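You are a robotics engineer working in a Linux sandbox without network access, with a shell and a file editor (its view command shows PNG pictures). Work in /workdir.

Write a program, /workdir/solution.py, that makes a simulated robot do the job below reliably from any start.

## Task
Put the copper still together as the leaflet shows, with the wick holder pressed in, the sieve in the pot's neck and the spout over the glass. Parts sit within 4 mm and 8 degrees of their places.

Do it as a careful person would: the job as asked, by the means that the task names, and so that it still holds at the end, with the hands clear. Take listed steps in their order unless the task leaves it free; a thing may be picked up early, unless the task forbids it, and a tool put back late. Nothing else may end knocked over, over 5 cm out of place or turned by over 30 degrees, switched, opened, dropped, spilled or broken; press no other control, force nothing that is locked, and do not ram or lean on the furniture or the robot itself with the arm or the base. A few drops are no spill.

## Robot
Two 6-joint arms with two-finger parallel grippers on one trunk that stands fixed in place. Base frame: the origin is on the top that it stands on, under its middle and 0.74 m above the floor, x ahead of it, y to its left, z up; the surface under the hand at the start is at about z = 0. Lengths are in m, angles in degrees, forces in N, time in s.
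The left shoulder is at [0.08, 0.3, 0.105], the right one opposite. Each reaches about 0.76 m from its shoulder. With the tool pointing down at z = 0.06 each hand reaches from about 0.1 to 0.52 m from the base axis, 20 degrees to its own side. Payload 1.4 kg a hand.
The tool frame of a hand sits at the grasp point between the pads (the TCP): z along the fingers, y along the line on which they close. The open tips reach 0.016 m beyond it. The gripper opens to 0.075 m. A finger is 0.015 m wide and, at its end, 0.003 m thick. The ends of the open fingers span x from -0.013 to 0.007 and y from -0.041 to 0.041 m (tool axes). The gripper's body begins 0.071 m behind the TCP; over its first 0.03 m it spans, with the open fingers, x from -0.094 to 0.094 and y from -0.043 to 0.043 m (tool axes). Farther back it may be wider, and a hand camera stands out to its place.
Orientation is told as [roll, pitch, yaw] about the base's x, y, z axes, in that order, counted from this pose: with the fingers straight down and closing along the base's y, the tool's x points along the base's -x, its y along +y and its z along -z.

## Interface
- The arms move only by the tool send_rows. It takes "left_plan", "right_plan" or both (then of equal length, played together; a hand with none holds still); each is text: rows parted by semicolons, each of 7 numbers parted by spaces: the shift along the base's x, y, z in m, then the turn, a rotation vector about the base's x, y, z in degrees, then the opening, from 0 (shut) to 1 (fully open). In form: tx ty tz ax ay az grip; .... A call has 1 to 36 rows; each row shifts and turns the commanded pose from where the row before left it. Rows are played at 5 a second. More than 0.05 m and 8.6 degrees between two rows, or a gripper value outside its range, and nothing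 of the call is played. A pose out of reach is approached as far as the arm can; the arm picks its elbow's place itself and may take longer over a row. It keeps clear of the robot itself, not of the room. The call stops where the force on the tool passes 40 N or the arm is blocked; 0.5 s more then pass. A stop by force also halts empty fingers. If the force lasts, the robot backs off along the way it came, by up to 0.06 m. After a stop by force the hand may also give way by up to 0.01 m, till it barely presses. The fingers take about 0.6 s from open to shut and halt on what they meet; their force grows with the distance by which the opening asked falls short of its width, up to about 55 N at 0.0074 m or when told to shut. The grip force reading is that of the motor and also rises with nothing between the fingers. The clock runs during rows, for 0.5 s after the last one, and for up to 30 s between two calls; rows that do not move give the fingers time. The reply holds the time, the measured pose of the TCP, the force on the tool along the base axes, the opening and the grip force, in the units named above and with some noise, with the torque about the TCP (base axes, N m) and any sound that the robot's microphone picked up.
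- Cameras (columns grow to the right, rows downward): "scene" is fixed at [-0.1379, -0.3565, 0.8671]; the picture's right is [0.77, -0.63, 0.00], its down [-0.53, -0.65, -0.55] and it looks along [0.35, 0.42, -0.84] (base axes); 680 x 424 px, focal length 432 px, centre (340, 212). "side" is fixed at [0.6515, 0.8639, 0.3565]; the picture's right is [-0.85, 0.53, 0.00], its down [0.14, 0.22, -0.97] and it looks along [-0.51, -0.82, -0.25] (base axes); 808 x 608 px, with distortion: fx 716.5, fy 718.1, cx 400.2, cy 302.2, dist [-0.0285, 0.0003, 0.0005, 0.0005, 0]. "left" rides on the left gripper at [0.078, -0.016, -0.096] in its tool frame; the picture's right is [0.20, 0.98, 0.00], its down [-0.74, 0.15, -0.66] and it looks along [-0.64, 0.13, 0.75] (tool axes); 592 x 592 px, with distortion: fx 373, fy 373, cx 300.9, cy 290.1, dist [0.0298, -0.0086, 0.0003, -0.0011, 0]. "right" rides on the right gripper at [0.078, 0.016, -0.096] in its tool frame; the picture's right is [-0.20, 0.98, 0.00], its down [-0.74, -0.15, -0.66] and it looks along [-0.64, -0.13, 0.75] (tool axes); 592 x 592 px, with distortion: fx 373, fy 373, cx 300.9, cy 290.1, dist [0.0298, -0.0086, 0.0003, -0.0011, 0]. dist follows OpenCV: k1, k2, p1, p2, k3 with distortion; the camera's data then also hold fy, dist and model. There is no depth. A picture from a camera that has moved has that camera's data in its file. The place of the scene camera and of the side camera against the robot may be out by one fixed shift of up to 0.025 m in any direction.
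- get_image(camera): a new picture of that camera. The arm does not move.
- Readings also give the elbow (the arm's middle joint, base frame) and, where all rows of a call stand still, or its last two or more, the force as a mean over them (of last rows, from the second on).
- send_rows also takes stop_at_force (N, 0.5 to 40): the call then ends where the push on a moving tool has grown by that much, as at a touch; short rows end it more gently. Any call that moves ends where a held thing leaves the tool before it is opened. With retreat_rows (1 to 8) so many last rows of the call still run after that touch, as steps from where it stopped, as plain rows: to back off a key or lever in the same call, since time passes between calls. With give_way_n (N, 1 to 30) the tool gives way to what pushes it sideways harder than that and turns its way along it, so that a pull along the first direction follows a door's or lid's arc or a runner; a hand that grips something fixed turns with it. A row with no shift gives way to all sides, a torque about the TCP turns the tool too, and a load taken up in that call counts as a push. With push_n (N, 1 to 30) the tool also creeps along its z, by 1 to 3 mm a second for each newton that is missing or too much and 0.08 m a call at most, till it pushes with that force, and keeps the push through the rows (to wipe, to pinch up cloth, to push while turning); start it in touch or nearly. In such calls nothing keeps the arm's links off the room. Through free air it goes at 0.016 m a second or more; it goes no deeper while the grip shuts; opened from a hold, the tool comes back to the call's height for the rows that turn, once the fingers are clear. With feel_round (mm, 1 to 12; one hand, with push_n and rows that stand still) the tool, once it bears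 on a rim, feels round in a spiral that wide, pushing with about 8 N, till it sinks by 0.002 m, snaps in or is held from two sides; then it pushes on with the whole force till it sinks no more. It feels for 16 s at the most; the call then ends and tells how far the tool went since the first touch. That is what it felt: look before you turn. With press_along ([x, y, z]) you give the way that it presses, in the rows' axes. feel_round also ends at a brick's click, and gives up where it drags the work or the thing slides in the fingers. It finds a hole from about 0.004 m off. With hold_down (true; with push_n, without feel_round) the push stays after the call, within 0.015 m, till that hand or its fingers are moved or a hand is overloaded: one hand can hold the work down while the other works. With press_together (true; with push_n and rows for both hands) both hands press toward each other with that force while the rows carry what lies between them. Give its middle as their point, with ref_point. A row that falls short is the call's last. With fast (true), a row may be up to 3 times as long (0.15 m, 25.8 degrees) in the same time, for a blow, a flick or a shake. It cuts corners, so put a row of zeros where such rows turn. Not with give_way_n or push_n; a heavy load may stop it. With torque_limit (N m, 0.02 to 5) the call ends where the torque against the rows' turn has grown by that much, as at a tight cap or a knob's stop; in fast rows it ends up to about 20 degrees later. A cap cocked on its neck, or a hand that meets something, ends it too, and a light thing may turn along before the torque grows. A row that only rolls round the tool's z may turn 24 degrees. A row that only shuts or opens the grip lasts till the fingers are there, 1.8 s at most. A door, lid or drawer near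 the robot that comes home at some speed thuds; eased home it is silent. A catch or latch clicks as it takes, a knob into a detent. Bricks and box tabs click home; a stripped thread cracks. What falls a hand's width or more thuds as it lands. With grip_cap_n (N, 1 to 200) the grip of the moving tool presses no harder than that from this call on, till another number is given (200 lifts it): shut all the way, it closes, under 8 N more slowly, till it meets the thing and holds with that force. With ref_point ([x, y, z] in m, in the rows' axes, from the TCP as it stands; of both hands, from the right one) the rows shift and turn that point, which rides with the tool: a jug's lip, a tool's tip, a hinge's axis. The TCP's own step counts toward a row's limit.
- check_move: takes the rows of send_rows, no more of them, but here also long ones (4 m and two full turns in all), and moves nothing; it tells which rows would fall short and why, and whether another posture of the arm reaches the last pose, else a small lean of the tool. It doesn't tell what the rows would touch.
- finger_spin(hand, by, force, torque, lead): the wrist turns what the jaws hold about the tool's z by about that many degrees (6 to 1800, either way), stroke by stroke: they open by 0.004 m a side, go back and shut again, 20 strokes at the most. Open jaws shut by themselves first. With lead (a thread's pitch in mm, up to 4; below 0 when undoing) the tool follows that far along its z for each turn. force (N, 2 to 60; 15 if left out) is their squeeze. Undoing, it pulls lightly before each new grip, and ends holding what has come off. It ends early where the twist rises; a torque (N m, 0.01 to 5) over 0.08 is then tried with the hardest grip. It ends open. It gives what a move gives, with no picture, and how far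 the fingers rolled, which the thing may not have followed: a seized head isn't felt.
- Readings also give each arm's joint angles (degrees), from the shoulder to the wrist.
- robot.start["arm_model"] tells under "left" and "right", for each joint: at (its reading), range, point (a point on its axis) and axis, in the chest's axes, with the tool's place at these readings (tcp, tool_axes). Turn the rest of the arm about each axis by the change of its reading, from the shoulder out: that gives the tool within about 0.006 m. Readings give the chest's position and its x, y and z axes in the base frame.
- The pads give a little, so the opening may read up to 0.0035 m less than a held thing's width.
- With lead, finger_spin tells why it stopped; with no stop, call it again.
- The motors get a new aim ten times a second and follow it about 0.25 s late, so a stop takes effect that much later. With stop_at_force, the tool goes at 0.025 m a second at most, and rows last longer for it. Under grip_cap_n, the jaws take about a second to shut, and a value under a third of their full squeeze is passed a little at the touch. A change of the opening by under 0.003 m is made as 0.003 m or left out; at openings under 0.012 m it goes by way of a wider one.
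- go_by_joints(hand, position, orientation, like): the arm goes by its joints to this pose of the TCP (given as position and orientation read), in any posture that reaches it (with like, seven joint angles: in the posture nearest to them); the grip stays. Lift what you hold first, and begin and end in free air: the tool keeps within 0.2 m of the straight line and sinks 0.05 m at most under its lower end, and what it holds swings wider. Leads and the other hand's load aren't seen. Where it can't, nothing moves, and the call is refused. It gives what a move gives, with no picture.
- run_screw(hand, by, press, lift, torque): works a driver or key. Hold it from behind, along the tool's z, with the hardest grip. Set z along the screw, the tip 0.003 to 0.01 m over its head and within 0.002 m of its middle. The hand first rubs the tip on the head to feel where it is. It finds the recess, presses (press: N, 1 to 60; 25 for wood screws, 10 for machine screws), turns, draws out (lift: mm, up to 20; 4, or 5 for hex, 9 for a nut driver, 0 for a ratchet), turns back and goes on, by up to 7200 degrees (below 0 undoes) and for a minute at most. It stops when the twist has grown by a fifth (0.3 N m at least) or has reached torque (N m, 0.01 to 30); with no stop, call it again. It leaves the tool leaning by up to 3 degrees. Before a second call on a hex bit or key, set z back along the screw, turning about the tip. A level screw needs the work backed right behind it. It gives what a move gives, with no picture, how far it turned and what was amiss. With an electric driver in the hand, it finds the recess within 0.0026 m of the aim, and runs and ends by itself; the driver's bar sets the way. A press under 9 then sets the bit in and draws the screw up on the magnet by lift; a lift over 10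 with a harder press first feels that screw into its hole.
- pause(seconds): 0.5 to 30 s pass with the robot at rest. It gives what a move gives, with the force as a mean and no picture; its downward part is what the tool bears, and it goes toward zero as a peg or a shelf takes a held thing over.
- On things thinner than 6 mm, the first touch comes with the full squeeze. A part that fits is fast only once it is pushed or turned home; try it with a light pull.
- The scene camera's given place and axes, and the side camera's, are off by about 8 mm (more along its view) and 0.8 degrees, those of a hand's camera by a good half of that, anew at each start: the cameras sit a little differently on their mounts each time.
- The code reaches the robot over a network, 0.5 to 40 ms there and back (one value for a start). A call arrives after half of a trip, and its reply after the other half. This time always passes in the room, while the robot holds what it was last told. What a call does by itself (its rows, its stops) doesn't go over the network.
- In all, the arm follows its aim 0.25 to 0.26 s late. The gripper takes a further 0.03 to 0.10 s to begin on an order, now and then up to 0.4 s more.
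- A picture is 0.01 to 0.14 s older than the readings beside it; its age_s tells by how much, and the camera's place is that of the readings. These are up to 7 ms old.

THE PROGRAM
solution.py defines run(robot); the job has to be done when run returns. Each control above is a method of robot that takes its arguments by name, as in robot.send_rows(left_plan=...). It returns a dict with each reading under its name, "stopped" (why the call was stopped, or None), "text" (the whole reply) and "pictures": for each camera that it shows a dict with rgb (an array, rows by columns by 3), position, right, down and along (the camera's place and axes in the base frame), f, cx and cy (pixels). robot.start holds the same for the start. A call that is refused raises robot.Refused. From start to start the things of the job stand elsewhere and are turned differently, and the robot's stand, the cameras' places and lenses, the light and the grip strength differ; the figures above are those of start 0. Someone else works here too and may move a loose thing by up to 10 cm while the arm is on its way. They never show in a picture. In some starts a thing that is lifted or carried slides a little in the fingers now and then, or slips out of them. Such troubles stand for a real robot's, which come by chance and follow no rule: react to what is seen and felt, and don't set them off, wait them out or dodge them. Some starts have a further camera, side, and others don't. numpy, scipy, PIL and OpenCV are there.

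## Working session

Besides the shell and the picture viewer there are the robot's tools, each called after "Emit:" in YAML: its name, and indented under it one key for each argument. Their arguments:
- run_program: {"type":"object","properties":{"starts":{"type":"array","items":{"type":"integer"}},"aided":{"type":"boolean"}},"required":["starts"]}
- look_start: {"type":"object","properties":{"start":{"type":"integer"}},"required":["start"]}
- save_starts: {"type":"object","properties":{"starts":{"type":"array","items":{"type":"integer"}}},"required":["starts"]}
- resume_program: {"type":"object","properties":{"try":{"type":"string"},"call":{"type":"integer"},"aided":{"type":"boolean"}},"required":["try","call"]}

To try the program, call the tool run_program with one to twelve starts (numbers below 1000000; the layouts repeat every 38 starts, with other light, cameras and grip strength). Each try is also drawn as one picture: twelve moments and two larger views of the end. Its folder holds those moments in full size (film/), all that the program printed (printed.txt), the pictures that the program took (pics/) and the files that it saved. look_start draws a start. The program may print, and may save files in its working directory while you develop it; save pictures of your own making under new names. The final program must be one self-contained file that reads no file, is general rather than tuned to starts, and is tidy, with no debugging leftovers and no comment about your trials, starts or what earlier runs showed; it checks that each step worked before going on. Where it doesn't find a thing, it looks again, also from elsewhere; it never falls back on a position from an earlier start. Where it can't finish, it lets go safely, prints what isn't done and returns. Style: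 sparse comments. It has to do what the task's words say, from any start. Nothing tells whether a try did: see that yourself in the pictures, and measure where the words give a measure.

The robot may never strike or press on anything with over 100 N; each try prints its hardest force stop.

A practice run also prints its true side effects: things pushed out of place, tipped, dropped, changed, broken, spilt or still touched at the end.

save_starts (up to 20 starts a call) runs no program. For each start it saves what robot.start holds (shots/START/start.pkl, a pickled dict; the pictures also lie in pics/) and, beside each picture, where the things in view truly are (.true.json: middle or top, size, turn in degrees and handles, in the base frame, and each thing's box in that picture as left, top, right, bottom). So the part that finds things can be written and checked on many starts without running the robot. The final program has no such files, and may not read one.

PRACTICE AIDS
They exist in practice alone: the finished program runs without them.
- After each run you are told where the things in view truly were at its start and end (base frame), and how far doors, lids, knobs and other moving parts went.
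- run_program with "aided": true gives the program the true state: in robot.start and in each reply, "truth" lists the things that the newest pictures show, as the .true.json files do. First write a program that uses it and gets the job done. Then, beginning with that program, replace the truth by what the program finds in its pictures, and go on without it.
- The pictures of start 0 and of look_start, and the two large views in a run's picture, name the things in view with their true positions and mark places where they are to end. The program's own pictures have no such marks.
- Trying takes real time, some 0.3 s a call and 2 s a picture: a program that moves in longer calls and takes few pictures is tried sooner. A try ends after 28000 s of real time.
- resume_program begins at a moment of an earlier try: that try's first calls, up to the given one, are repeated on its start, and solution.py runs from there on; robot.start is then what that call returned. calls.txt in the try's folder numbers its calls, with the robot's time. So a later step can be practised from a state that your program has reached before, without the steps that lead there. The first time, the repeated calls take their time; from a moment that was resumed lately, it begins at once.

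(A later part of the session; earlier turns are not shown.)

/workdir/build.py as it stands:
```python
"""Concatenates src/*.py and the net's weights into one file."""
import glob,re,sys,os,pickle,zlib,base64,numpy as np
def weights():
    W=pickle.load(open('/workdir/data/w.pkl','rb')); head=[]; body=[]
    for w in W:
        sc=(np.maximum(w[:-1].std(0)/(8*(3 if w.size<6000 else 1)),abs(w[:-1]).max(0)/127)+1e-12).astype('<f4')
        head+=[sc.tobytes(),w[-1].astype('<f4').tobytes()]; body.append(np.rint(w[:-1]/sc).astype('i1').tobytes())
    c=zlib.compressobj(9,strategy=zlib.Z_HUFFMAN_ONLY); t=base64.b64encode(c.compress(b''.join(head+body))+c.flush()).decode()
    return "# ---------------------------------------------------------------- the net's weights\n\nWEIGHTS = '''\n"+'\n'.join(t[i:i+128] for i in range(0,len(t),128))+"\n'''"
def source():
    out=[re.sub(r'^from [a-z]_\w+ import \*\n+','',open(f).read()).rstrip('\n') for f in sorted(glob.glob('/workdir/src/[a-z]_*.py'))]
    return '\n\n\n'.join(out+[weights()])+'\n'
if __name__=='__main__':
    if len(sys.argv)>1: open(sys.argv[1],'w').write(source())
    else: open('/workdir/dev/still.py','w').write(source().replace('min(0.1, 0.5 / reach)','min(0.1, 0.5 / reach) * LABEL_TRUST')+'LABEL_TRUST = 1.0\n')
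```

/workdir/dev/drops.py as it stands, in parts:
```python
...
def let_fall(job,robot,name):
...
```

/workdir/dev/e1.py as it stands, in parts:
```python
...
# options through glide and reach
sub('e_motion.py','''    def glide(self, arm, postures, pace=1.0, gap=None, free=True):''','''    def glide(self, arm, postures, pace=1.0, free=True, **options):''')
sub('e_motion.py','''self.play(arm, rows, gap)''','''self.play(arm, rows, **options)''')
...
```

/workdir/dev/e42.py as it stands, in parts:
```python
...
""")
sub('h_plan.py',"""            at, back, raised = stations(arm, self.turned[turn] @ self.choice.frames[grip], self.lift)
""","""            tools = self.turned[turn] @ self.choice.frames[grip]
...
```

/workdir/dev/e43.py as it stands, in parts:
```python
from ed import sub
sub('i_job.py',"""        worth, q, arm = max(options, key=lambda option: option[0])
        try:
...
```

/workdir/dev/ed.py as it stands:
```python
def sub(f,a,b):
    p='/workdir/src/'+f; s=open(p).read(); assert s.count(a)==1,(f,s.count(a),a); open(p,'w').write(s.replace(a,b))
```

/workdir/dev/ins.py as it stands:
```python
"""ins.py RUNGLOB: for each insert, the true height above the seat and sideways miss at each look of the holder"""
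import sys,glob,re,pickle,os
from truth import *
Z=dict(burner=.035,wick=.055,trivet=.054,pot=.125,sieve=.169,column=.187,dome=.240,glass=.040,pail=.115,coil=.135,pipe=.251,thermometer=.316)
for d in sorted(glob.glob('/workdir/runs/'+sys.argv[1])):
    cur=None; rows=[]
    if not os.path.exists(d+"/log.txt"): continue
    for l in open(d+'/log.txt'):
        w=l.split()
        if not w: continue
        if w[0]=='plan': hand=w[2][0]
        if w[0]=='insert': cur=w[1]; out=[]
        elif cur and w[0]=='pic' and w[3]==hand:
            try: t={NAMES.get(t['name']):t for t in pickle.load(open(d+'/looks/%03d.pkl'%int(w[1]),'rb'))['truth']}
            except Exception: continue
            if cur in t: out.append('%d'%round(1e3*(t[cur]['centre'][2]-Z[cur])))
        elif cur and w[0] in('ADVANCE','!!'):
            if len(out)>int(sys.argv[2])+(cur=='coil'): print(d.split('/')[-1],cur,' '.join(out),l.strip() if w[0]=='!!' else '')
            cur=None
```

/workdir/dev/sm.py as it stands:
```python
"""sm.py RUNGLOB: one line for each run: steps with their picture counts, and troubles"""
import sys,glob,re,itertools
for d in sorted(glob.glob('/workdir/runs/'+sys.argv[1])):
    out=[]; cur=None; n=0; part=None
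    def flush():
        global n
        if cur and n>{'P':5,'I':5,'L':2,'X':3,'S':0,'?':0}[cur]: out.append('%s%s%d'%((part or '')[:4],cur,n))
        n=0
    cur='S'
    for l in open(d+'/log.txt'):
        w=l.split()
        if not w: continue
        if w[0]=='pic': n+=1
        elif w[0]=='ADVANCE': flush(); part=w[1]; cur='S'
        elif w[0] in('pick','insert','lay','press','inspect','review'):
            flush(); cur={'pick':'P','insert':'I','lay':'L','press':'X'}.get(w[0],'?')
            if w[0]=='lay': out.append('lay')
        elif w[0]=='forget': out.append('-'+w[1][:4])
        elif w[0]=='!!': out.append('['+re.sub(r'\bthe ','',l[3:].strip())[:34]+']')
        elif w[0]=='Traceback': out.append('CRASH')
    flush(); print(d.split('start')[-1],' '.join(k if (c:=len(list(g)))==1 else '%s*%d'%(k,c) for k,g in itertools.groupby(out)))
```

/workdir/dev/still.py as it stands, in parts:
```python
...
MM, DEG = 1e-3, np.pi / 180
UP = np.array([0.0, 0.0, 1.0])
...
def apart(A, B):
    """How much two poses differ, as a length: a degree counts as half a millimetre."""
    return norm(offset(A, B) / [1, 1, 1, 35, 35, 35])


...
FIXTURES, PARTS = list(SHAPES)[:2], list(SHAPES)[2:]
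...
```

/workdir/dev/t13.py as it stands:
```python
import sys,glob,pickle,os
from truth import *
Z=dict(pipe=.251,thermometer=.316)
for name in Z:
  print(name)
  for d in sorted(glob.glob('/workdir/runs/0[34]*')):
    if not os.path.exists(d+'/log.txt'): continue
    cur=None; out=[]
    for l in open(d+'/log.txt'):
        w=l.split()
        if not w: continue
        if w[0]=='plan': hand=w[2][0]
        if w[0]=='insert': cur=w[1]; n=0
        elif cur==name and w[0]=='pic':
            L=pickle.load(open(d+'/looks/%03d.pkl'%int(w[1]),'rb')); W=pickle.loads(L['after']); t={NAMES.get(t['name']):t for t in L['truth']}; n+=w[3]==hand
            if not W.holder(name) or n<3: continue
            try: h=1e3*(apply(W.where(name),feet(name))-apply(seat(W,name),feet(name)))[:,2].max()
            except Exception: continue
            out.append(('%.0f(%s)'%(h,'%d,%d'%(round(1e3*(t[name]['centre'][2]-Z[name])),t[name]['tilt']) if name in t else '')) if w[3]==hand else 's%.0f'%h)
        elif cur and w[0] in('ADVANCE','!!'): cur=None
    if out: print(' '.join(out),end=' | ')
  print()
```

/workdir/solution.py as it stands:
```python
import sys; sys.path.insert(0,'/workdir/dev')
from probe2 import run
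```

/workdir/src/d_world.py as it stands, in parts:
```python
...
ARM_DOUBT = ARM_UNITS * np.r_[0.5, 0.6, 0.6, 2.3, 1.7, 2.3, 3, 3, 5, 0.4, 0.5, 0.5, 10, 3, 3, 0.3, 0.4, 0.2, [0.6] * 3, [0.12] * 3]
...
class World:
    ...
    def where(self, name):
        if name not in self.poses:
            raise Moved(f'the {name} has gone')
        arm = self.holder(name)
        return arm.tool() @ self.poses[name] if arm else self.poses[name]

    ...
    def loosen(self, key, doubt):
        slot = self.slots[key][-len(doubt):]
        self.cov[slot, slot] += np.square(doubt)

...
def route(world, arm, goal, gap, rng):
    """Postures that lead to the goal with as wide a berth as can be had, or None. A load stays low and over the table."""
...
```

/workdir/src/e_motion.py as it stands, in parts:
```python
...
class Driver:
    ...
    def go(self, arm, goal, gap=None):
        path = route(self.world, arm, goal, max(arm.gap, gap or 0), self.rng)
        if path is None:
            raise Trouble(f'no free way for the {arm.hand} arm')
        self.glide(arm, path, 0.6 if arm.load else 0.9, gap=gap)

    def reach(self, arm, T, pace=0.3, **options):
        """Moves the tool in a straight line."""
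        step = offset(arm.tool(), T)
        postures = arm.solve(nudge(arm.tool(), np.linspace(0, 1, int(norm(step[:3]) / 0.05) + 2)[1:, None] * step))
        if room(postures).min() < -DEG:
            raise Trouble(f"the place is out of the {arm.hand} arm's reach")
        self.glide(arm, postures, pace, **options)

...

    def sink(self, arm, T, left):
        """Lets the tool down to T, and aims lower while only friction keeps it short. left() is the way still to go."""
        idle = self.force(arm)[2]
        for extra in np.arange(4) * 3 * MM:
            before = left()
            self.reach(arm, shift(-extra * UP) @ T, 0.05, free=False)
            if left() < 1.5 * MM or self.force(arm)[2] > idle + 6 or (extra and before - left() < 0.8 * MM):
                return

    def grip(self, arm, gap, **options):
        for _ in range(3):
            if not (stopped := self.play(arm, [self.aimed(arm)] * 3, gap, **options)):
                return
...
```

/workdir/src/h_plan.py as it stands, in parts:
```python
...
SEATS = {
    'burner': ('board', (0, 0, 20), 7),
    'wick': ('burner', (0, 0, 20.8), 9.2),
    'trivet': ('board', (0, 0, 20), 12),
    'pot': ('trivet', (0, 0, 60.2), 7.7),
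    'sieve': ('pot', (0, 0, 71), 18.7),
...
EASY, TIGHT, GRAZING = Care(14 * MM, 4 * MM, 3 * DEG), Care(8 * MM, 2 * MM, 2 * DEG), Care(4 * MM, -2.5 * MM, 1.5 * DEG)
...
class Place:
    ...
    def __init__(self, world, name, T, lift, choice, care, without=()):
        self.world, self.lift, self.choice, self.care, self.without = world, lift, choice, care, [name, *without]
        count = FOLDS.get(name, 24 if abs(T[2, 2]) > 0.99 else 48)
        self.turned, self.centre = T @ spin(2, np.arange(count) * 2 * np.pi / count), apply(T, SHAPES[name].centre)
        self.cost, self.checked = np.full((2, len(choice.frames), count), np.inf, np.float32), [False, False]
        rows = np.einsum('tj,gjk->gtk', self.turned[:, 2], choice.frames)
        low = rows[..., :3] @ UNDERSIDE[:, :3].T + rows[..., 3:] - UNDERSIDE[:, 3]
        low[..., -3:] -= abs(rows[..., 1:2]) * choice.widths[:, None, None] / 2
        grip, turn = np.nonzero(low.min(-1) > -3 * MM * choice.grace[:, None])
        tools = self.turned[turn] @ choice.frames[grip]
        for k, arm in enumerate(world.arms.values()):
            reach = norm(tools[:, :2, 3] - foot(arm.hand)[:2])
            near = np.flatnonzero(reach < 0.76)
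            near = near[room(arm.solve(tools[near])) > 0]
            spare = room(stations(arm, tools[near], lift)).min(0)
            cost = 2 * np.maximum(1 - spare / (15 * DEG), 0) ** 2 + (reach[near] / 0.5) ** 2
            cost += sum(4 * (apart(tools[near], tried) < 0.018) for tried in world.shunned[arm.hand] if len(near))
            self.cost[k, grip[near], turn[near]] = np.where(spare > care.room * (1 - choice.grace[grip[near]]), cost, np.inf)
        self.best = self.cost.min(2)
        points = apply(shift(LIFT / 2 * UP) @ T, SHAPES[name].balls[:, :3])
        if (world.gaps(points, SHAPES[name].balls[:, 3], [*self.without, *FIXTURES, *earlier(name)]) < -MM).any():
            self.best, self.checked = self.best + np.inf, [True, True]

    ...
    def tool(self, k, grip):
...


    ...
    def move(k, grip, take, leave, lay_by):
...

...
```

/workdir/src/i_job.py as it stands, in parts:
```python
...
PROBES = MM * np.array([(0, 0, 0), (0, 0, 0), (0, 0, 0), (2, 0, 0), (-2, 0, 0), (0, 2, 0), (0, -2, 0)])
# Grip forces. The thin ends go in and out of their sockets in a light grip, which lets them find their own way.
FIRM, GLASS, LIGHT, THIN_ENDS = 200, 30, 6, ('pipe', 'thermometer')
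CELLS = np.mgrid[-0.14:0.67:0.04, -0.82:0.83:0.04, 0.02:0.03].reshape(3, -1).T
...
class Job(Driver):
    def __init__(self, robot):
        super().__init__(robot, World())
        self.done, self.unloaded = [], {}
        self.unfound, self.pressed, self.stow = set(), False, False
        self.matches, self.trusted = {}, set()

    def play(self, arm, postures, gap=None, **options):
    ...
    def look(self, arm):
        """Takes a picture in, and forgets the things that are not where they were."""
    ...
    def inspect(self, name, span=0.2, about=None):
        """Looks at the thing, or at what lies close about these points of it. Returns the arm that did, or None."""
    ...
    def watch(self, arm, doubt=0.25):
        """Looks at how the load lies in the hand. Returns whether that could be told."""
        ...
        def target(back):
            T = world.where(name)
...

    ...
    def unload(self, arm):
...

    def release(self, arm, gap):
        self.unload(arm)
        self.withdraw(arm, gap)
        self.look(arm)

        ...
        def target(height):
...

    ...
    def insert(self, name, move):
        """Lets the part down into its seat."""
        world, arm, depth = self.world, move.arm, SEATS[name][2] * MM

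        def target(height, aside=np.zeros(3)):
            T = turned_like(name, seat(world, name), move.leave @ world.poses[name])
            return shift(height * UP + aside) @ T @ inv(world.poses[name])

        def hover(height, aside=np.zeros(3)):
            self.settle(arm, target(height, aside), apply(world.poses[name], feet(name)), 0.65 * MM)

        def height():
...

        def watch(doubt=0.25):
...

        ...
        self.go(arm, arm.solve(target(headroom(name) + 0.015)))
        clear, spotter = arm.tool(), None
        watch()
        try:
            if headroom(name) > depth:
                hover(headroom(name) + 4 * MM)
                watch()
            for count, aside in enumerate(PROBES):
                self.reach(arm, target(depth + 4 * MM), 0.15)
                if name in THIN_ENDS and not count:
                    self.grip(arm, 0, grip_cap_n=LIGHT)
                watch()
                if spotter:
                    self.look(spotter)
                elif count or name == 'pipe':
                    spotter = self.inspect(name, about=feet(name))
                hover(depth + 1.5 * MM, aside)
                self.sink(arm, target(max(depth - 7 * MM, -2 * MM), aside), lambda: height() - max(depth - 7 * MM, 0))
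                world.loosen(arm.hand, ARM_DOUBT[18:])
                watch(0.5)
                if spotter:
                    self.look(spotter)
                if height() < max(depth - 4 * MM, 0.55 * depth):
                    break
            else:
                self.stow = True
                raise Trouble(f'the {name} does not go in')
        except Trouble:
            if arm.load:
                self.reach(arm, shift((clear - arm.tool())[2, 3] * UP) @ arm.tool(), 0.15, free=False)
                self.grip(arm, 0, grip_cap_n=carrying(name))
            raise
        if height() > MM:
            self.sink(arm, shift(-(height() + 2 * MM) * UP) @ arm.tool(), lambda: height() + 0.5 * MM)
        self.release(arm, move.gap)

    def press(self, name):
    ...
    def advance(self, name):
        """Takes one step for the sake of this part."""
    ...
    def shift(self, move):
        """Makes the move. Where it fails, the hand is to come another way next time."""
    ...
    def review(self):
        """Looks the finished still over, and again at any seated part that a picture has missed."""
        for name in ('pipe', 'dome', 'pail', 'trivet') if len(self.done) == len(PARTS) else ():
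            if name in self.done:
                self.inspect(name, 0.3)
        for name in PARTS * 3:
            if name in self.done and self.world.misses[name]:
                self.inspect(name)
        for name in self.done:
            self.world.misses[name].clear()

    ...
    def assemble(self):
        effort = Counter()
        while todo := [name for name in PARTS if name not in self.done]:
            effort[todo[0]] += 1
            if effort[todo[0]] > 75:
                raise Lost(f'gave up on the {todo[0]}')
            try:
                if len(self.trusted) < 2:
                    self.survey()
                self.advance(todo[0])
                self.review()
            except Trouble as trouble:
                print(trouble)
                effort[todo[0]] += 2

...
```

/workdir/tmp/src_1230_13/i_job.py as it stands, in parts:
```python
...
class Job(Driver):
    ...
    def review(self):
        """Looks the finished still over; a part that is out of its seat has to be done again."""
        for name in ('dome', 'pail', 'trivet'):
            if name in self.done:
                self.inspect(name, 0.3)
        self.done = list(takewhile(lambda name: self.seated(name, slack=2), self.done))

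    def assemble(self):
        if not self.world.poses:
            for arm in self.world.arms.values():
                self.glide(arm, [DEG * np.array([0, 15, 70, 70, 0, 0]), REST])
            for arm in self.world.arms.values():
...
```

```bash
cd /workdir/dev; sed -i "s#runs/0\[34\]\*')#runs/03[34]*')+glob.glob('/workdir/runs/04[02]*')#" t13.py; python3 t13.py
```

```text
pipe
3(3,1) s3 | 6(5,1) s6 | 5(4,1) s5 | 4(3,0) s4 6(5,0) s6 | 10(9,1) s10 18(17,0) s18 5(4,0) s5 | 6(4,0) s6 16(19,4) 17(19,4) s16 6(9,3) 10(9,3) s10 15(15,0) s15 5(5,1) s5 | -0(0,0) s0 | 5(5,1) s6 | 3(2,0) s3 | 1(1,1) | 3(3,0) s3 | 2(1,1) s2 4(2,0) s4 4(3,0) s4 6(4,1) s6 6(5,0) s6 | 1(0,3) s1 | 1(0,0) s1 | 4(3,0) | 1(0,0) s1 | 1(1,0) s1 | 11(11,4) s11 16(16,2) s16 3(2,1) s3 4(3,2) s5 | 2(1,0) s2 | 5(4,1) s5 | 6(5,1) s6 | 2(1,1) s3 | 2(2,1) s2 | 1(0,0) s1 | 3(2,1) s3 | 3(2,0) s3 | 11(9,1) s11 15(15,1) s15 9(7,1) s9 14(14,0) s15 3(2,1) s3 | 6(5,2) s6 | 10(8,1) s10 16(15,0) s16 4(3,1) s4 | 6(5,1) s6 | 6(5,0) s6 | 
thermometer
7(7,0) | 10(9,2) | 8(7,4) | 17(17,3) 22(21,1) s22 9(8,0) s9 | 7(7,1) | 10(9,0) | 10(10,2) 8(9,1) 8(9,1) | 18(17,1) 9(8,0) | 6(5,1) | 9(8,0) | 7(7,1) | 17(17,3) 20(20,1) s20 10(9,1) s10 | 22(22,1) 8(8,1) | 7(6,0) | 11(12,0) | 9(9,2) 8(9,1) | 7(7,1) | 9(9,1) | 20(20,2) 9(9,2) | 10(9,1) | 10(10,2) | 21(21,1) 10(22,7) 22(22,7) 10(9,2) | 7(7,1) | 10(10,3) | 8(8,0) | 8(8,3) | 9(9,0) | 26(17,1) 8(7,2) | 9(9,2) | 
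```

```bash
cd /workdir/dev; cat > e44.py <<'EOF'
from ed import sub
sub('e_motion.py',"""        path = route(self.world, arm, goal, max(arm.gap, gap or 0), self.rng)
""","""        path = route(self.world, arm, goal, max(arm.gap, gap or 0), self.rng)
        if path is None and gap and gap < arm.gap - 3 * MM:
            self.grip(arm, gap)
            path = route(self.world, arm, goal, gap, self.rng)
""")
sub('e_motion.py',"def sink(self, arm, T, left):","def sink(self, arm, T, left, pace=0.05):")
sub('e_motion.py',"shift(-extra * UP) @ T, 0.05, free=False)","shift(-extra * UP) @ T, pace, free=False)")
sub('h_plan.py',"""            cost += sum(4 * (apart(tools[near], tried) < 0.018) for tried in world.shunned[arm.hand] if len(near))
""","""            failures = sum(apart(tools[near], tried) < 0.018 for tried in world.shunned[arm.hand] if len(near))
            cost += np.where(failures < (99 if care is GRAZING else 3), 4 * failures, np.inf)
""")
sub('i_job.py',"""# Grip forces. The thin ends go in and out of their sockets in a light grip, which lets them find their own way.
""","""# Grip forces. A hand on a thin end in its socket can lever the tower over, so it grips lightly and soon lets go.
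""")
sub('i_job.py',"""        self.matches, self.trusted = {}, set()
""","""        self.matches, self.trusted, self.let_fall = {}, set(), set()
""")
sub('i_job.py',"""    def release(self, arm, gap):
        self.unload(arm)
""","""    def release(self, arm, gap, fall=0.0):
        name = self.unload(arm)
        self.world.poses[name] = shift(-fall * UP) @ self.world.poses[name]
        self.world.loosen(name, [fall / 2, 0, 0, 0])
""")
sub('i_job.py',"""        world, arm, depth = self.world, move.arm, SEATS[name][2] * MM
""","""        world, arm, depth, thin = self.world, move.arm, SEATS[name][2] * MM, name in THIN_ENDS
""")
sub('i_job.py',"""                self.reach(arm, target(depth + 4 * MM), 0.15)
                if name in THIN_ENDS and not count:
""","""                self.reach(arm, target(depth + (6 if thin else 4) * MM), 0.15)
                if thin and not count:
""")
sub('i_job.py',"""                self.sink(arm, target(max(depth - 7 * MM, -2 * MM), aside), lambda: height() - max(depth - 7 * MM, 0))
                world.loosen(arm.hand, ARM_DOUBT[18:])
                watch(0.5)
                if spotter:
                    self.look(spotter)
""","""                self.sink(arm, target(max(depth - 7 * MM, -2 * MM), aside),
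                          lambda: height() - max(depth - (6.3 if thin else 7) * MM, 0), 0.35 if thin else 0.05)
                world.loosen(arm.hand, ARM_DOUBT[18:])
                watch(0.5)
""")
sub('i_job.py',"""        if height() > MM:
            self.sink(arm, shift(-(height() + 2 * MM) * UP) @ arm.tool(), lambda: height() + 0.5 * MM)
        self.release(arm, move.gap)
""","""        if thin and name not in self.let_fall:
            self.let_fall.add(name)
        elif height() > MM:
            self.sink(arm, shift(-(height() + 2 * MM) * UP) @ arm.tool(), lambda: height() + 0.5 * MM)
        self.release(arm, move.gap, max(height(), 0) if thin else 0)
""")
sub('i_job.py',"""        \"\"\"Looks the finished still over, and again at any seated part that a picture has missed.\"\"\"
        for name in ('pipe', 'dome', 'pail', 'trivet') if len(self.done) == len(PARTS) else ():
            if name in self.done:
                self.inspect(name, 0.3)
        for name in PARTS * 3:
""","""        \"\"\"Looks the finished still over; a part that is out of its seat has to be done again.\"\"\"
        for name in ('pipe', 'dome', 'pail', 'trivet'):
            if name in self.done:
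                self.inspect(name, 0.3)
        self.recheck()

    def recheck(self):
        \"\"\"Looks from other sides at the seated parts that a picture has missed.\"\"\"
        for name in PARTS * 3:
""")
sub('i_job.py',"""                self.advance(todo[0])
                self.review()
""","""                self.recheck()
                self.advance(todo[0])
                if len(self.done) == len(PARTS):
                    self.review()
""")
EOF
python3 e44.py; cd ..; python3 build.py; cd dev; python3 dry.py; python3 dry.py thermometer pipe; grep -n "class Slippy" -A25 slips.py; tail -2 ../tmp/h0.log
```

```text
214 307 24.1 ['burner', 'wick', 'trivet', 'pot', 'sieve', 'column', 'dome', 'glass', 'pail', 'coil', 'pipe', 'thermometer']
204 298 24.0 ['burner', 'wick', 'trivet', 'pot', 'sieve', 'column', 'dome', 'glass', 'pail', 'coil', 'pipe', 'thermometer']
4:class Slippy(Logged):
5-    def insert(s,name,move):
6-        if name not in s.todrop: return super().insert(name,move)
7-        s.todrop.remove(name); arm,w,rng=move.arm,s.world,s.rng; load=(name,w.poses[name])
8-        goal=arm.solve(shift((headroom(name)+.015)*UP)@move.leave); s.make_way(arm,goal[None])
9-        P=np.array([arm.q]+(route(w,arm,goal,arm.gap,rng) or [])); D=np.r_[0,np.cumsum(travel(P[1:],P[:-1]))]; u=rng.uniform(.2,.7)*D[-1]
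10-        s.glide(arm,[*P[1:][D[1:]<u],np.array([np.interp(u,D,x) for x in P.T])],.6)
11-        if name in('burner','trivet','sieve','column','dome','glass','pail'):
12-            n=4000; tool=spin(2,rng.uniform(-2,2,n))@spin(1,rng.uniform(-1.9,.9,n))@spin(0,rng.normal(0,.8,n))@pose(DOWN)@spin(2,rng.uniform(-2,2,n))
13-            T=tool@load[1]; T[:,:3,3]+=w.centre(name)*[1,1,0]+rng.normal(0,.05,(n,3))*[1,1,0]-apply(T,SHAPES[name].centre[None])[:,0]
14-            T[:,2,3]+=rng.uniform(.02,.07,n)-lowest(name,T); q=arm.solve(T@inv(load[1])); ok=(room(q)>.08)&(abs(tool[:,2,1])<.4)&w.on_table(T[:,:3,3],-.08)
15-            q=q[ok][np.argsort(abs(tilt(T[ok])-rng.choice([85,100,150])*DEG))][:300]
16-            for g in q[w.clearance(arm,q,FULL,load=load)>.012][:3] if len(q) else []:
17-                try: s.go(arm,g); break
18-                except Trouble as t:
19-                    log('!!',t)
20-                    if not arm.load: raise
21-        log('HARNESS',name,'tilt %.0f at'%(tilt(w.where(name))/DEG),w.centre(name)*1e3)
22-        Driver.play(s,arm,[s.aimed(arm)]*4,FULL); s.drop(arm)
23-        raise Trouble('harness let the %s fall'%name)
24-def run(robot,snap=None,todrop=None):
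25-    spy=Spy(robot); k=int(os.getcwd().split('start')[-1]) if 'start' in os.getcwd() else 0
26-    if snap: job=pickle.load(open(snap,'rb')); job.robot=spy; job.reply=robot.start
27-    else: job=Slippy(spy); job.todrop=list(todrop(k))
28-    try: job.work()
29-    except Exception: log(traceback.format_exc()); print(traceback.format_exc()[-400:])
616720 0.4635
620730 0.4514
```

```bash
cd /workdir; printf "import sys; sys.path.insert(0,'/workdir/dev')\nfrom wrap import run\n" > solution.py
```

```text
(no output)
```

Emit:
run_program:
  starts: [261,262,263,264,265,266,267,268]
  aided: true

```text
start 261: the program ran to its end; ended at 696 s after 459 calls; force stops 0; side effects: none; picture: runs/048_start261/film.png
truly, at the start (base frame, m): spirit burner middle [0.164, 0.249, 0.015], turned -106.0 degrees; iron trivet middle [0.382, 0.184, 0.034], turned -123.0 degrees; copper pot middle [0.463, 0.382, 0.045], turned -111.0 degrees; herb sieve middle [0.508, -0.049, 0.019], turned 8.0 degrees; copper column middle [0.458, -0.111, 0.029], turned 88.0 degrees; copper onion dome middle [0.184, 0.125, 0.037], turned -29.0 degrees; small glass middle [0.482, 0.019, 0.02], turned 121.0 degrees; copper cooling pail middle [0.376, -0.324, 0.045], turned 78.0 degrees; copper coil middle [0.104, -0.17, 0.024], turned 60.0 degrees; swan neck pipe middle [0.47, -0.335, 0.077], turned -90.0 degrees; round thermometer middle [0.531, -0.323, 0.016], turned 33.0 degrees; wick holder middle [0.225, -0.512, 0.011], turned 39.0 degrees; leaflet middle [0.649, -0.05, 0.133], turned -90.0 degrees
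truly, at the end (base frame, m): spirit burner middle [0.331, 0.025, 0.035], turned -57.0 degrees; iron trivet middle [0.33, 0.025, 0.054], turned -90.0 degrees; copper pot middle [0.33, 0.026, 0.125], turned -171.0 degrees; copper column middle [0.329, 0.026, 0.187], turned 102.0 degrees; copper onion dome middle [0.329, 0.026, 0.24], turned 13.0 degrees; small glass middle [0.331, -0.171, 0.04], turned 108.0 degrees; copper cooling pail middle [0.33, -0.118, 0.115], turned -92.0 degrees; copper coil middle [0.33, -0.105, 0.135], turned 141.0 degrees; swan neck pipe middle [0.33, -0.039, 0.251], turned -89.0 degrees; round thermometer middle [0.329, 0.027, 0.316], turned 19.0 degrees; wick holder middle [0.331, 0.025, 0.055], turned -133.0 degrees
t 696 calls 459 pics 137 cpu 75 MB 250 todo []

start 262: the program ran to its end; ended at 1082 s after 659 calls; force stops 0; side effects: none; picture: runs/048_start262/film.png
truly, at the start (base frame, m): spirit burner middle [0.217, 0.044, 0.015], turned 64.0 degrees; iron trivet middle [0.151, 0.16, 0.034], turned -20.0 degrees; copper pot middle [0.377, 0.315, 0.045], turned 99.0 degrees; herb sieve middle [0.195, -0.231, 0.019], turned -36.0 degrees; copper column middle [0.444, 0.031, 0.029], turned 113.0 degrees; copper onion dome middle [0.359, 0.067, 0.037], turned 173.0 degrees; small glass middle [0.451, -0.183, 0.02], turned -54.0 degrees; copper cooling pail middle [0.578, -0.448, 0.045], turned -129.0 degrees; copper coil middle [0.439, -0.56, 0.024], turned -2.0 degrees; swan neck pipe middle [0.47, -0.435, 0.077], turned -90.0 degrees; round thermometer middle [0.074, -0.457, 0.016], turned -100.0 degrees; wick holder middle [0.441, -0.249, 0.011], turned -92.0 degrees; leaflet middle [0.622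, -0.067, 0.133], turned -91.0 degrees
truly, at the end (base frame, m): spirit burner middle [0.331, -0.075, 0.035], turned -146.0 degrees; iron trivet middle [0.33, -0.075, 0.054], turned -90.0 degrees; copper pot middle [0.329, -0.075, 0.125], turned 119.0 degrees; herb sieve middle [0.33, -0.075, 0.169], turned 113.0 degrees; copper column middle [0.329, -0.075, 0.187], turned 155.0 degrees; copper onion dome middle [0.329, -0.075, 0.24], turned -141.0 degrees; small glass middle [0.33, -0.27, 0.04], turned -69.0 degrees; copper cooling pail middle [0.329, -0.219, 0.115], turned -96.0 degrees; copper coil middle [0.33, -0.205, 0.135], turned 120.0 degrees; swan neck pipe middle [0.33, -0.14, 0.251], turned -90.0 degrees; round thermometer middle [0.329, -0.074, 0.316], turned -40.0 degrees; wick holder middle [0.331, -0.075, 0.055], turned 44.0 degrees
t 1082 calls 659 pics 199 cpu 143 MB 313 todo []

start 263: the program ran to its end; ended at 651 s after 436 calls; force stops 0; side effects: none; picture: runs/048_start263/film.png
truly, at the start (base frame, m): spirit burner middle [0.177, 0.02, 0.015], turned 35.0 degrees; iron trivet middle [0.145, 0.143, 0.034], turned 151.0 degrees; copper pot middle [0.453, 0.057, 0.045], turned 118.0 degrees; herb sieve middle [0.22, -0.204, 0.019], turned -118.0 degrees; copper column middle [0.306, -0.016, 0.029], turned -144.0 degrees; copper onion dome middle [0.133, -0.116, 0.037], turned -66.0 degrees; small glass middle [0.46, -0.251, 0.02], turned -121.0 degrees; copper cooling pail middle [0.349, -0.559, 0.045], turned -58.0 degrees; copper coil middle [0.219, -0.488, 0.024], turned -176.0 degrees; swan neck pipe middle [0.47, -0.535, 0.077], turned -90.0 degrees; round thermometer middle [0.367, -0.446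, 0.016], turned 27.0 degrees; wick holder middle [0.503, -0.335, 0.011], turned -176.0 degrees; leaflet middle [0.649, -0.25, 0.133], turned -90.0 degrees
truly, at the end (base frame, m): spirit burner middle [0.331, -0.175, 0.035], turned -29.0 degrees; iron trivet middle [0.33, -0.174, 0.054], turned 150.0 degrees; copper pot middle [0.33, -0.174, 0.125], turned 106.0 degrees; herb sieve middle [0.329, -0.173, 0.169], turned -180.0 degrees; copper column middle [0.329, -0.174, 0.187], turned -177.0 degrees; copper onion dome middle [0.329, -0.174, 0.24], turned -50.0 degrees; small glass middle [0.33, -0.372, 0.04], turned -141.0 degrees; copper cooling pail middle [0.33, -0.319, 0.115], turned -91.0 degrees; copper coil middle [0.33, -0.305, 0.135], turned 108.0 degrees; swan neck pipe middle [0.329, -0.24, 0.251], turned -90.0 degrees; round thermometer middle [0.329, -0.174, 0.316], turned 36.0 degrees; wick holder middle [0.331, -0.175, 0.055], turned 117.0 degrees; leaflet middle [0.649, -0.25, 0.133], turned -90.0 degrees
t 651 calls 436 pics 129 cpu 90 MB 222 todo []

start 264: the program ran to its end; ended at 163 s after 81 calls; force stops 0; side effects: none; picture: runs/048_start264/film.png
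truly, at the start (base frame, m): spirit burner middle [0.401, 0.105, 0.015], turned 5.0 degrees; iron trivet middle [0.194, 0.314, 0.034], turned -166.0 degrees; copper pot middle [0.405, 0.393, 0.045], turned -162.0 degrees; herb sieve middle [0.057, 0.149, 0.019], turned 177.0 degrees; copper column middle [0.399, -0.068, 0.029], turned 174.0 degrees; copper onion dome middle [0.143, 0.451, 0.037], turned -50.0 degrees; small glass middle [0.104, 0.018, 0.02], turned 121.0 degrees; copper cooling pail middle [0.151, -0.115, 0.045], turned -94.0 degrees; copper coil middle [0.315, -0.322, 0.024], turned 106.0 degrees; swan neck pipe middle [0.42, -0.285, 0.077], turned -90.0 degrees; round thermometer middle [0.27, -0.385, 0.016], turned 37.0 degrees; wick holder middle [0.516, -0.25, 0.011], turned -22.0 degrees; leaflet middle [0.565, 0.021, 0.133], turned -93.0 degrees
truly, at the end (base frame, m): spirit burner middle [0.279, 0.075, 0.035], turned 139.0 degrees; iron trivet middle [0.194, 0.314, 0.034], turned -166.0 degrees; copper pot middle [0.405, 0.393, 0.045], turned -162.0 degrees; herb sieve middle [0.057, 0.149, 0.019], turned 177.0 degrees; copper column middle [0.399, -0.068, 0.029], turned 174.0 degrees; copper onion dome middle [0.143, 0.451, 0.037], turned -50.0 degrees; small glass middle [0.104, 0.018, 0.02], turned 121.0 degrees; copper cooling pail middle [0.151, -0.115, 0.045], turned -94.0 degrees; copper coil middle [0.315, -0.322, 0.024], turned 106.0 degrees; swan neck pipe middle [0.42, -0.285, 0.077], turned -90.0 degrees; round thermometer middle [0.27, -0.385, 0.016], turned 37.0 degrees; wick holder middle [0.007, -0.144, 0.011], turned -120.0 degrees; leaflet middle [0.565, 0.021, 0.133], turned -93.0 degrees
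t 162 calls 81 pics 28 cpu 36 MB 191 todo ['wick', 'trivet', 'pot']

start 265: the program ran to its end; ended at 650 s after 439 calls; force stops 0; side effects: none; picture: runs/048_start265/film.png
truly, at the start (base frame, m): spirit burner middle [0.466, 0.035, 0.015], turned -49.0 degrees; iron trivet middle [0.145, 0.154, 0.034], turned -11.0 degrees; copper pot middle [0.432, 0.221, 0.045], turned -109.0 degrees; herb sieve middle [0.482, -0.171, 0.019], turned -82.0 degrees; copper column middle [0.15, -0.013, 0.029], turned -121.0 degrees; copper onion dome middle [0.264, 0.317, 0.037], turned -75.0 degrees; small glass middle [0.329, -0.257, 0.02], turned -167.0 degrees; copper cooling pail middle [0.373, -0.453, 0.045], turned -30.0 degrees; copper coil middle [0.226, -0.343, 0.026], turned -172.0 degrees; swan neck pipe middle [0.47, -0.335, 0.077], turned -90.0 degrees; round thermometer middle [0.213, -0.465, 0.016], turned -53.0 degrees; wick holder middle [0.423, -0.262, 0.011], turned 107.0 degrees; leaflet middle [0.649, -0.05, 0.133], turned -90.0 degrees
truly, at the end (base frame, m): spirit burner middle [0.331, 0.025, 0.035], turned -68.0 degrees; iron trivet middle [0.33, 0.025, 0.054], turned 30.0 degrees; copper pot middle [0.331, 0.025, 0.125], turned -137.0 degrees; herb sieve middle [0.33, 0.026, 0.169], turned -50.0 degrees; copper column middle [0.331, 0.025, 0.187], turned -44.0 degrees; copper onion dome middle [0.33, 0.025, 0.24], turned -180.0 degrees; small glass middle [0.331, -0.172, 0.04], turned -71.0 degrees; copper cooling pail middle [0.329, -0.118, 0.115], turned -91.0 degrees; copper coil middle [0.33, -0.105, 0.135], turned -180.0 degrees; swan neck pipe middle [0.33, -0.04, 0.251], turned -90.0 degrees;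 round thermometer middle [0.33, 0.026, 0.316], turned -8.0 degrees; wick holder middle [0.331, 0.025, 0.055], turned 167.0 degrees
t 650 calls 439 pics 121 cpu 75 MB 192 todo []

start 266: the program ran to its end; ended at 691 s after 455 calls; force stops 0; side effects: none; picture: runs/048_start266/film.png
truly, at the start (base frame, m): spirit burner middle [0.197, 0.389, 0.015], turned 69.0 degrees; iron trivet middle [0.295, 0.432, 0.034], turned -178.0 degrees; copper pot middle [0.442, 0.19, 0.045], turned -54.0 degrees; herb sieve middle [0.469, 0.328, 0.019], turned -72.0 degrees; copper column middle [0.301, 0.331, 0.029], turned -139.0 degrees; copper onion dome middle [0.185, 0.478, 0.037], turned -72.0 degrees; small glass middle [0.142, -0.232, 0.02], turned -20.0 degrees; copper cooling pail middle [0.366, -0.214, 0.045], turned -148.0 degrees; copper coil middle [0.176, 0.186, 0.024], turned 177.0 degrees; swan neck pipe middle [0.47, -0.135, 0.077], turned -90.0 degrees; round thermometer middle [0.447, -0.002, 0.016], turned -55.0 degrees; wick holder middle [0.388, -0.062, 0.011], turned -98.0 degrees; leaflet middle [0.634, 0.145, 0.133], turned -91.0 degrees
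truly, at the end (base frame, m): spirit burner middle [0.33, 0.226, 0.035], turned 113.0 degrees; iron trivet middle [0.33, 0.226, 0.054], turned 150.0 degrees; copper pot middle [0.33, 0.226, 0.125], turned -55.0 degrees; herb sieve middle [0.33, 0.226, 0.169], turned -72.0 degrees; copper column middle [0.33, 0.226, 0.187], turned 90.0 degrees; copper onion dome middle [0.33, 0.226, 0.24], turned -173.0 degrees; small glass middle [0.33, 0.03, 0.04], turned -93.0 degrees; copper cooling pail middle [0.331, 0.081, 0.115], turned -88.0 degrees; copper coil middle [0.33, 0.095, 0.135], turned 117.0 degrees; swan neck pipe middle [0.33, 0.161, 0.251], turned -90.0 degrees; round thermometer middle [0.33, 0.227, 0.316], turned -97.0 degrees
t 691 calls 455 pics 138 cpu 87 MB 261 todo []

start 267: the program ran to its end; ended at 692 s after 463 calls; force stops 0; side effects: none; picture: runs/048_start267/film.png
truly, at the start (base frame, m): spirit burner middle [0.286, 0.485, 0.015], turned 22.0 degrees; iron trivet middle [0.512, 0.549, 0.034], turned 121.0 degrees; copper pot middle [0.512, 0.359, 0.045], turned -76.0 degrees; herb sieve middle [0.477, 0.07, 0.019], turned -160.0 degrees; copper column middle [0.427, 0.242, 0.029], turned -14.0 degrees; copper onion dome middle [0.075, 0.16, 0.037], turned -127.0 degrees; small glass middle [0.389, -0.361, 0.02], turned 20.0 degrees; copper cooling pail middle [0.211, -0.063, 0.045], turned 47.0 degrees; copper coil middle [0.229, -0.283, 0.025], turned -87.0 degrees; swan neck pipe middle [0.47, -0.235, 0.077], turned -90.0 degrees; round thermometer middle [0.319, -0.18, 0.016], turned -151.0 degrees; wick holder middle [0.492, -0.086, 0.011], turned 11.0 degrees; leaflet middle [0.634, 0.045, 0.133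], turned -91.0 degrees
truly, at the end (base frame, m): spirit burner middle [0.33, 0.125, 0.035], turned 32.0 degrees; iron trivet middle [0.33, 0.125, 0.054], turned 30.0 degrees; copper pot middle [0.33, 0.125, 0.125], turned -148.0 degrees; herb sieve middle [0.331, 0.124, 0.169], turned -159.0 degrees; copper column middle [0.33, 0.125, 0.187], turned -10.0 degrees; copper onion dome middle [0.33, 0.125, 0.24], turned 176.0 degrees; small glass middle [0.33, -0.071, 0.04], turned 51.0 degrees; copper cooling pail middle [0.329, -0.018, 0.115], turned -90.0 degrees; copper coil middle [0.329, -0.005, 0.135], turned 107.0 degrees; swan neck pipe middle [0.33, 0.06, 0.251], turned -90.0 degrees; round thermometer middle [0.331, 0.125, 0.316], turned -165.0 degrees; wick holder middle [0.33, 0.125, 0.055], turned -179.0 degrees
t 692 calls 463 pics 137 cpu 80 MB 192 todo []

start 268: the program ran to its end; ended at 352 s after 205 calls; force stops 0; side effects: none; picture: runs/048_start268/film.png
truly, at the start (base frame, m): spirit burner middle [0.036, 0.163, 0.015], turned -22.0 degrees; iron trivet middle [0.2, 0.369, 0.034], turned 5.0 degrees; copper pot middle [-0.098, 0.369, 0.045], turned 45.0 degrees; herb sieve middle [0.309, 0.504, 0.019], turned 174.0 degrees; copper column middle [0.319, 0.308, 0.029], turned -75.0 degrees; copper onion dome middle [0.116, 0.647, 0.037], turned -81.0 degrees; small glass middle [0.302, 0.168, 0.02], turned -10.0 degrees; copper cooling pail middle [0.226, -0.218, 0.045], turned 82.0 degrees; copper coil middle [0.188, 0.018, 0.025], turned -97.0 degrees; swan neck pipe middle [0.32, -0.085, 0.077], turned -90.0 degrees; round thermometer middle [0.079, 0.061, 0.016], turned 120.0 degrees; wick holder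 middle [0.371, -0.077, 0.011], turned -53.0 degrees; leaflet middle [0.499, 0.2, 0.133], turned -90.0 degrees
truly, at the end (base frame, m): spirit burner middle [0.18, 0.276, 0.035], turned 128.0 degrees; iron trivet middle [0.179, 0.275, 0.054], turned -90.0 degrees; copper pot middle [0.237, -0.109, 0.045], turned 151.0 degrees; herb sieve middle [0.309, 0.504, 0.019], turned 174.0 degrees; copper column middle [0.319, 0.308, 0.029], turned -75.0 degrees; copper onion dome middle [0.116, 0.647, 0.037], turned -81.0 degrees; small glass middle [0.302, 0.168, 0.02], turned -10.0 degrees; copper cooling pail middle [0.226, -0.218, 0.045], turned 82.0 degrees; copper coil middle [0.188, 0.018, 0.025], turned -97.0 degrees; swan neck pipe middle [0.32, -0.085, 0.077], turned -90.0 degrees; round thermometer middle [0.079, 0.061, 0.016], turned 120.0 degrees; wick holder middle [0.18, 0.276, 0.055], turned -116.0 degrees; leaflet middle [0.499, 0.2, 0.133], turned -90.0 degrees
t 352 calls 205 pics 64 cpu 50 MB 403 todo ['pot', 'sieve', 'column']
```

```bash
cd /workdir; python3 build.py solution.py; cd dev; python3 sm.py '048*' | cut -c1-400; python3 kicks.py '048*' 12 | cut -c1-300; python3 ins.py '048*' 0 | grep -E "pipe|thermo"; tail -2 ../tmp/h0.log; grep -c "KNOCKED" ../runs/04[28]*/log.txt | grep -v ":0"; grep FORGET ../runs/048*/log.txt
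```

```text
261 S10 [pail has gone] pail?2 [cannot tell how coil lies in hand] lay pipe?3 [thermometer is not held well] therP6 ther?3 ther?1*3 [still is put together] ther?1
262 S13 lay [pot has slipped out of hand] pot?3 [pot lies elsewhere] [fingers missed pot] potS1 [pot is not held well] potP6 [pot lies elsewhere] [fingers missed pot] potS1 [pot lies elsewhere] lay pail?1 [coil has slipped out of hand] coil?1 lay coilS7 [cannot tell how coil lies in hand] lay*2 [pipe has slipped out of hand] pipe?2 lay pipe?3 [right arm was stopped: out of reac] ther?1*5 [still is
263 S10 lay pailS1 coil?1 pipe?3 [thermometer lies elsewhere] lay ther?1*3 [still is put together] ther?1
264 S14 lay [no way to bring wick to its place]*25 [gave up on wick] [not in place: wick, trivet, pot, s]
265 S8 lay pailS2 coilI6 pipe?3 ther?1*3 [still is put together] ther?1
266 S16 wickS6 coluS1 [column has slipped out of hand] colu?2 [left arm was stopped: out of reach] pailS1 pipe?3 therI6 ther?1*4 [still is put together] ther?1
267 S9 [burner has slipped out of hand] burn?1 lay coil?1*2 pipe?3 ther?1*3 [still is put together] ther?1
268 S22 lay*2 [fingers missed pot] [no way to bring pot to its place] potS1 [no way to bring pot to its place]*23 [gave up on pot] [not in place: pot, sieve, column, ]
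048_start267 65 insert column rel ['pot 1mm -35(1)', 'siev 5mm -31(1)']
048_start267 73 insert dome rel ['siev 5mm 1(1)']
8 {'insert burner': 9, 'insert wick': 7, 'insert trivet': 7, 'insert pot': 7, 'insert sieve': 6, 'insert column': 7, 'insert dome': 6, 'insert glass': 6, 'insert pail': 6, 'insert coil': 10, 'insert pipe': 6, 'insert thermometer': 6}
048_start261 pipe 25 16 5 0 
048_start261 thermometer 33 24 17 21 7 0 
048_start262 pipe 29 18 4 0 
048_start262 thermometer 31 21 10 0 
048_start263 pipe 30 19 5 0 
048_start263 thermometer 33 23 9 0 
048_start265 pipe 22 19 4 0 
048_start265 thermometer 32 15 6 0 
048_start266 pipe 27 17 3 0 
048_start266 thermometer 30 30 22 22 9 0 
048_start267 pipe 22 16 4 0 
048_start267 thermometer 35 23 10 0 
632703 0.4409
636716 0.4408
../runs/048_start261/log.txt:  FORGET pail
../runs/048_start261/log.txt:  FORGET pail
../runs/048_start262/log.txt:  FORGET pot
../runs/048_start262/log.txt:  FORGET pot
../runs/048_start262/log.txt:  FORGET coil
../runs/048_start262/log.txt:  FORGET pipe
../runs/048_start262/log.txt:  FORGET pipe
../runs/048_start262/log.txt:  FORGET pipe
../runs/048_start266/log.txt:  FORGET thermometer
../runs/048_start266/log.txt:  FORGET thermometer
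../runs/048_start266/log.txt:  FORGET column
../runs/048_start266/log.txt:  FORGET column
../runs/048_start267/log.txt:  FORGET burner
```

```bash
cd /workdir; grep -v "^ADVANCE.*call 81\|^!! no way" runs/048_start264/log.txt | tail -22 | cut -c1-200; ls runs/048_start264/snaps; echo; grep -v "^!! no way" runs/048_start268/log.txt | uniq | tail -62 | head -42 | cut -c1-200; ls runs/048_start268/snaps
```

```text
ADVANCE wick call 80 t 155 cpu 34
ADVANCE wick call 80 t 155 cpu 34
ADVANCE wick call 80 t 155 cpu 34
ADVANCE wick call 80 t 155 cpu 34
ADVANCE wick call 80 t 155 cpu 34
ADVANCE wick call 80 t 155 cpu 34
ADVANCE wick call 80 t 155 cpu 34
ADVANCE wick call 80 t 155 cpu 35
ADVANCE wick call 80 t 155 cpu 35
ADVANCE wick call 80 t 155 cpu 35
ADVANCE wick call 80 t 155 cpu 35
ADVANCE wick call 80 t 155 cpu 35
ADVANCE wick call 80 t 155 cpu 35
ADVANCE wick call 80 t 155 cpu 35
ADVANCE wick call 80 t 155 cpu 35
ADVANCE wick call 80 t 155 cpu 36
ADVANCE wick call 80 t 155 cpu 36
ADVANCE wick call 80 t 155 cpu 36
ADVANCE wick call 80 t 155 cpu 36
ADVANCE wick call 80 t 155 cpu 36
!! gave up on the wick
!! not in place: wick, trivet, pot, sieve, column, dome, glass, pail, coil, pipe, thermometer
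0030_burner.pkl
0042_burner.pkl
0054_burner.pkl
0054_wick.pkl
0072_wick.pkl
0080_wick.pkl

  pick wick 
  pic 37 c96 r 0.4s wick:0.70/1292 | burn[-0.  -0.8 -0. ]/0.0(0.0) wick[-0.7 -1.7  0.5]/58.2(61.0)
  pic 38 c98 r 0.3s wick:0.78/2064 | burn[-0.  -0.8 -0. ]/0.0(0.0) wick[-0.8 -1.7  0.6]/58.1(61.0)
  pic 39 c101 r 0.2s wick:0.83/3091 | burn[-0.  -0.8 -0. ]/0.0(0.0) wick[-0.8 -1.8  0.6]/58.2(61.0)
  pic 40 c106 r 0.3s wick:0.84/3310 | burn[-0.  -0.8 -0. ]/0.0(0.0) wick[-1.3 -2.5 -0.1]/58.7(61.0)
ADVANCE wick call 106 t 184 cpu 31
  plan wick right w 22 gap 36 d 0 seat lean None 61 0.1s
  insert wick 
  pic 41 c109 r 0.7s siev:0.13/153 burn:0.87/11243 wick:0.70/3186 | burn[-0.  -0.8 -0. ]/0.0(0.0) wick[ 0.1  0.2 -0.4]/1.3(3.0)
  pic 42 c111 r 0.7s burn:0.83/11029 wick:0.74/3281 | burn[-0.  -0.7 -0.1]/0.0(0.0) wick[0.6 0.4 0.1]/0.5(2.0)
  pic 43 c118 r 0.5s burn:0.68/8377 wick:0.74/2482 | burn[ 1.  -0.7  0. ]/0.0(0.0) wick[ 1.1 -0.5 -0.3]/0.1(2.0)
  release right  
  pic 44 c123 r 0.9s burn:0.79/6059 wick:0.72/1526 | burn[ 0.9 -1.7  0. ]/0.0(0.0) wick[1.2 0.4 0.1]/1.3(0.0)
ADVANCE wick call 123 t 213 cpu 35
  press wick
  pic 45 c126 l 0.7s siev:0.43/262 burn:0.89/6419 wick:0.88/2303 | burn[ 1.  -1.5  0. ]/0.0(0.0) wick[ 0.4 -0.9  0. ]/1.1(0.0)
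  pic 46 c128 l 0.4s burn:0.91/7826 wick:0.87/2756 | burn[ 1.  -1.4  0. ]/0.0(0.0) wick[ 0.4 -1.1 -0. ]/0.9(0.0)
   SOUND ['heard: snap']
  pic 47 c135 l 0.5s siev:0.28/150 burn:0.89/6328 wick:0.88/2225 | burn[ 1.  -1.4  0. ]/0.0(0.0) wick[ 0.4 -1.4  0.4]/1.0(0.0)
ADVANCE wick call 135 t 231 cpu 36
ADVANCE trivet call 135 t 231 cpu 37
  plan trivet left w 10 gap 24 d 3 seat lean 8 8 0.1s
  pick trivet 
  pic 48 c137 l 0.4s boar:0.00/0 triv:0.90/11049 | triv[ 1.  -1.3 -0.1]/0.1(0.0)
  pic 49 c139 l 0.4s boar:0.00/0 triv:0.85/16291 | triv[ 1.  -1.2 -0.1]/0.1(0.0)
  pic 50 c142 l 0.3s boar:0.00/0 triv:0.83/20595 | triv[ 1.  -1.2 -0.1]/0.1(0.0)
  pic 51 c146 l 0.4s boar:0.00/0 triv:0.87/21065 | triv[ 1.  -1.6  0.7]/0.7(1.0)
ADVANCE trivet call 146 t 244 cpu 38
  plan trivet left w 12 gap 26 d 0 seat lean None 8 0.0s
  insert trivet 
  pic 52 c148 l 0.5s boar:0.96/110311 colu:0.35/193 triv:0.92/20961 wick:0.45/247 | triv[ 0.3 -1.2  0.2]/0.1(0.0)
  pic 53 c150 l 0.4s boar:0.96/116965 colu:0.37/154 triv:0.88/21761 | triv[ 0.7 -1.3  0.2]/0.1(0.0)
  pic 54 c154 l 0.4s boar:0.96/125518 triv:0.88/21474 | triv[ 0.2 -1.   0.4]/0.2(0.0)
  release left  
  pic 55 c158 l 0.4s boar:0.95/98757 colu:0.22/187 triv:0.91/15079 | triv[ 1.2 -1.  -0.1]/0.3(0.0)
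ADVANCE trivet call 158 t 261 cpu 40
ADVANCE pot call 158 t 261 cpu 40
  plan pot left w 48 gap 62 d 6 lay lean 37 38 0.2s
  pick pot 
  pic 56 c161 l 0.2s pot:0.93/39402 | triv[ 1.3 -1.  -0.1]/0.1(0.0) pot[-0.2 -0.6 -0. ]/0.0(0.0)
  pic 57 c164 l 0.2s pot:0.92/57491 | triv[ 1.3 -1.  -0.1]/0.1(0.0) pot[ 0.  -0.9 -0. ]/0.0(0.0)
  pic 58 c172 l 0.2s pot:0.93/62064 | triv[ 1.3 -1.  -0.1]/0.1(0.0) pot[-0.5 -0.6  0.2]/0.9(1.0)
0046_burner.pkl
0059_burner.pkl
0070_burner.pkl
0070_wick.pkl
0086_wick.pkl
0094_wick.pkl
0106_wick.pkl
0123_wick.pkl
0135_trivet.pkl
0135_wick.pkl
0146_trivet.pkl
0158_pot.pkl
0158_trivet.pkl
0172_pot.pkl
0182_pot.pkl
0201_pot.pkl
0203_pot.pkl
```

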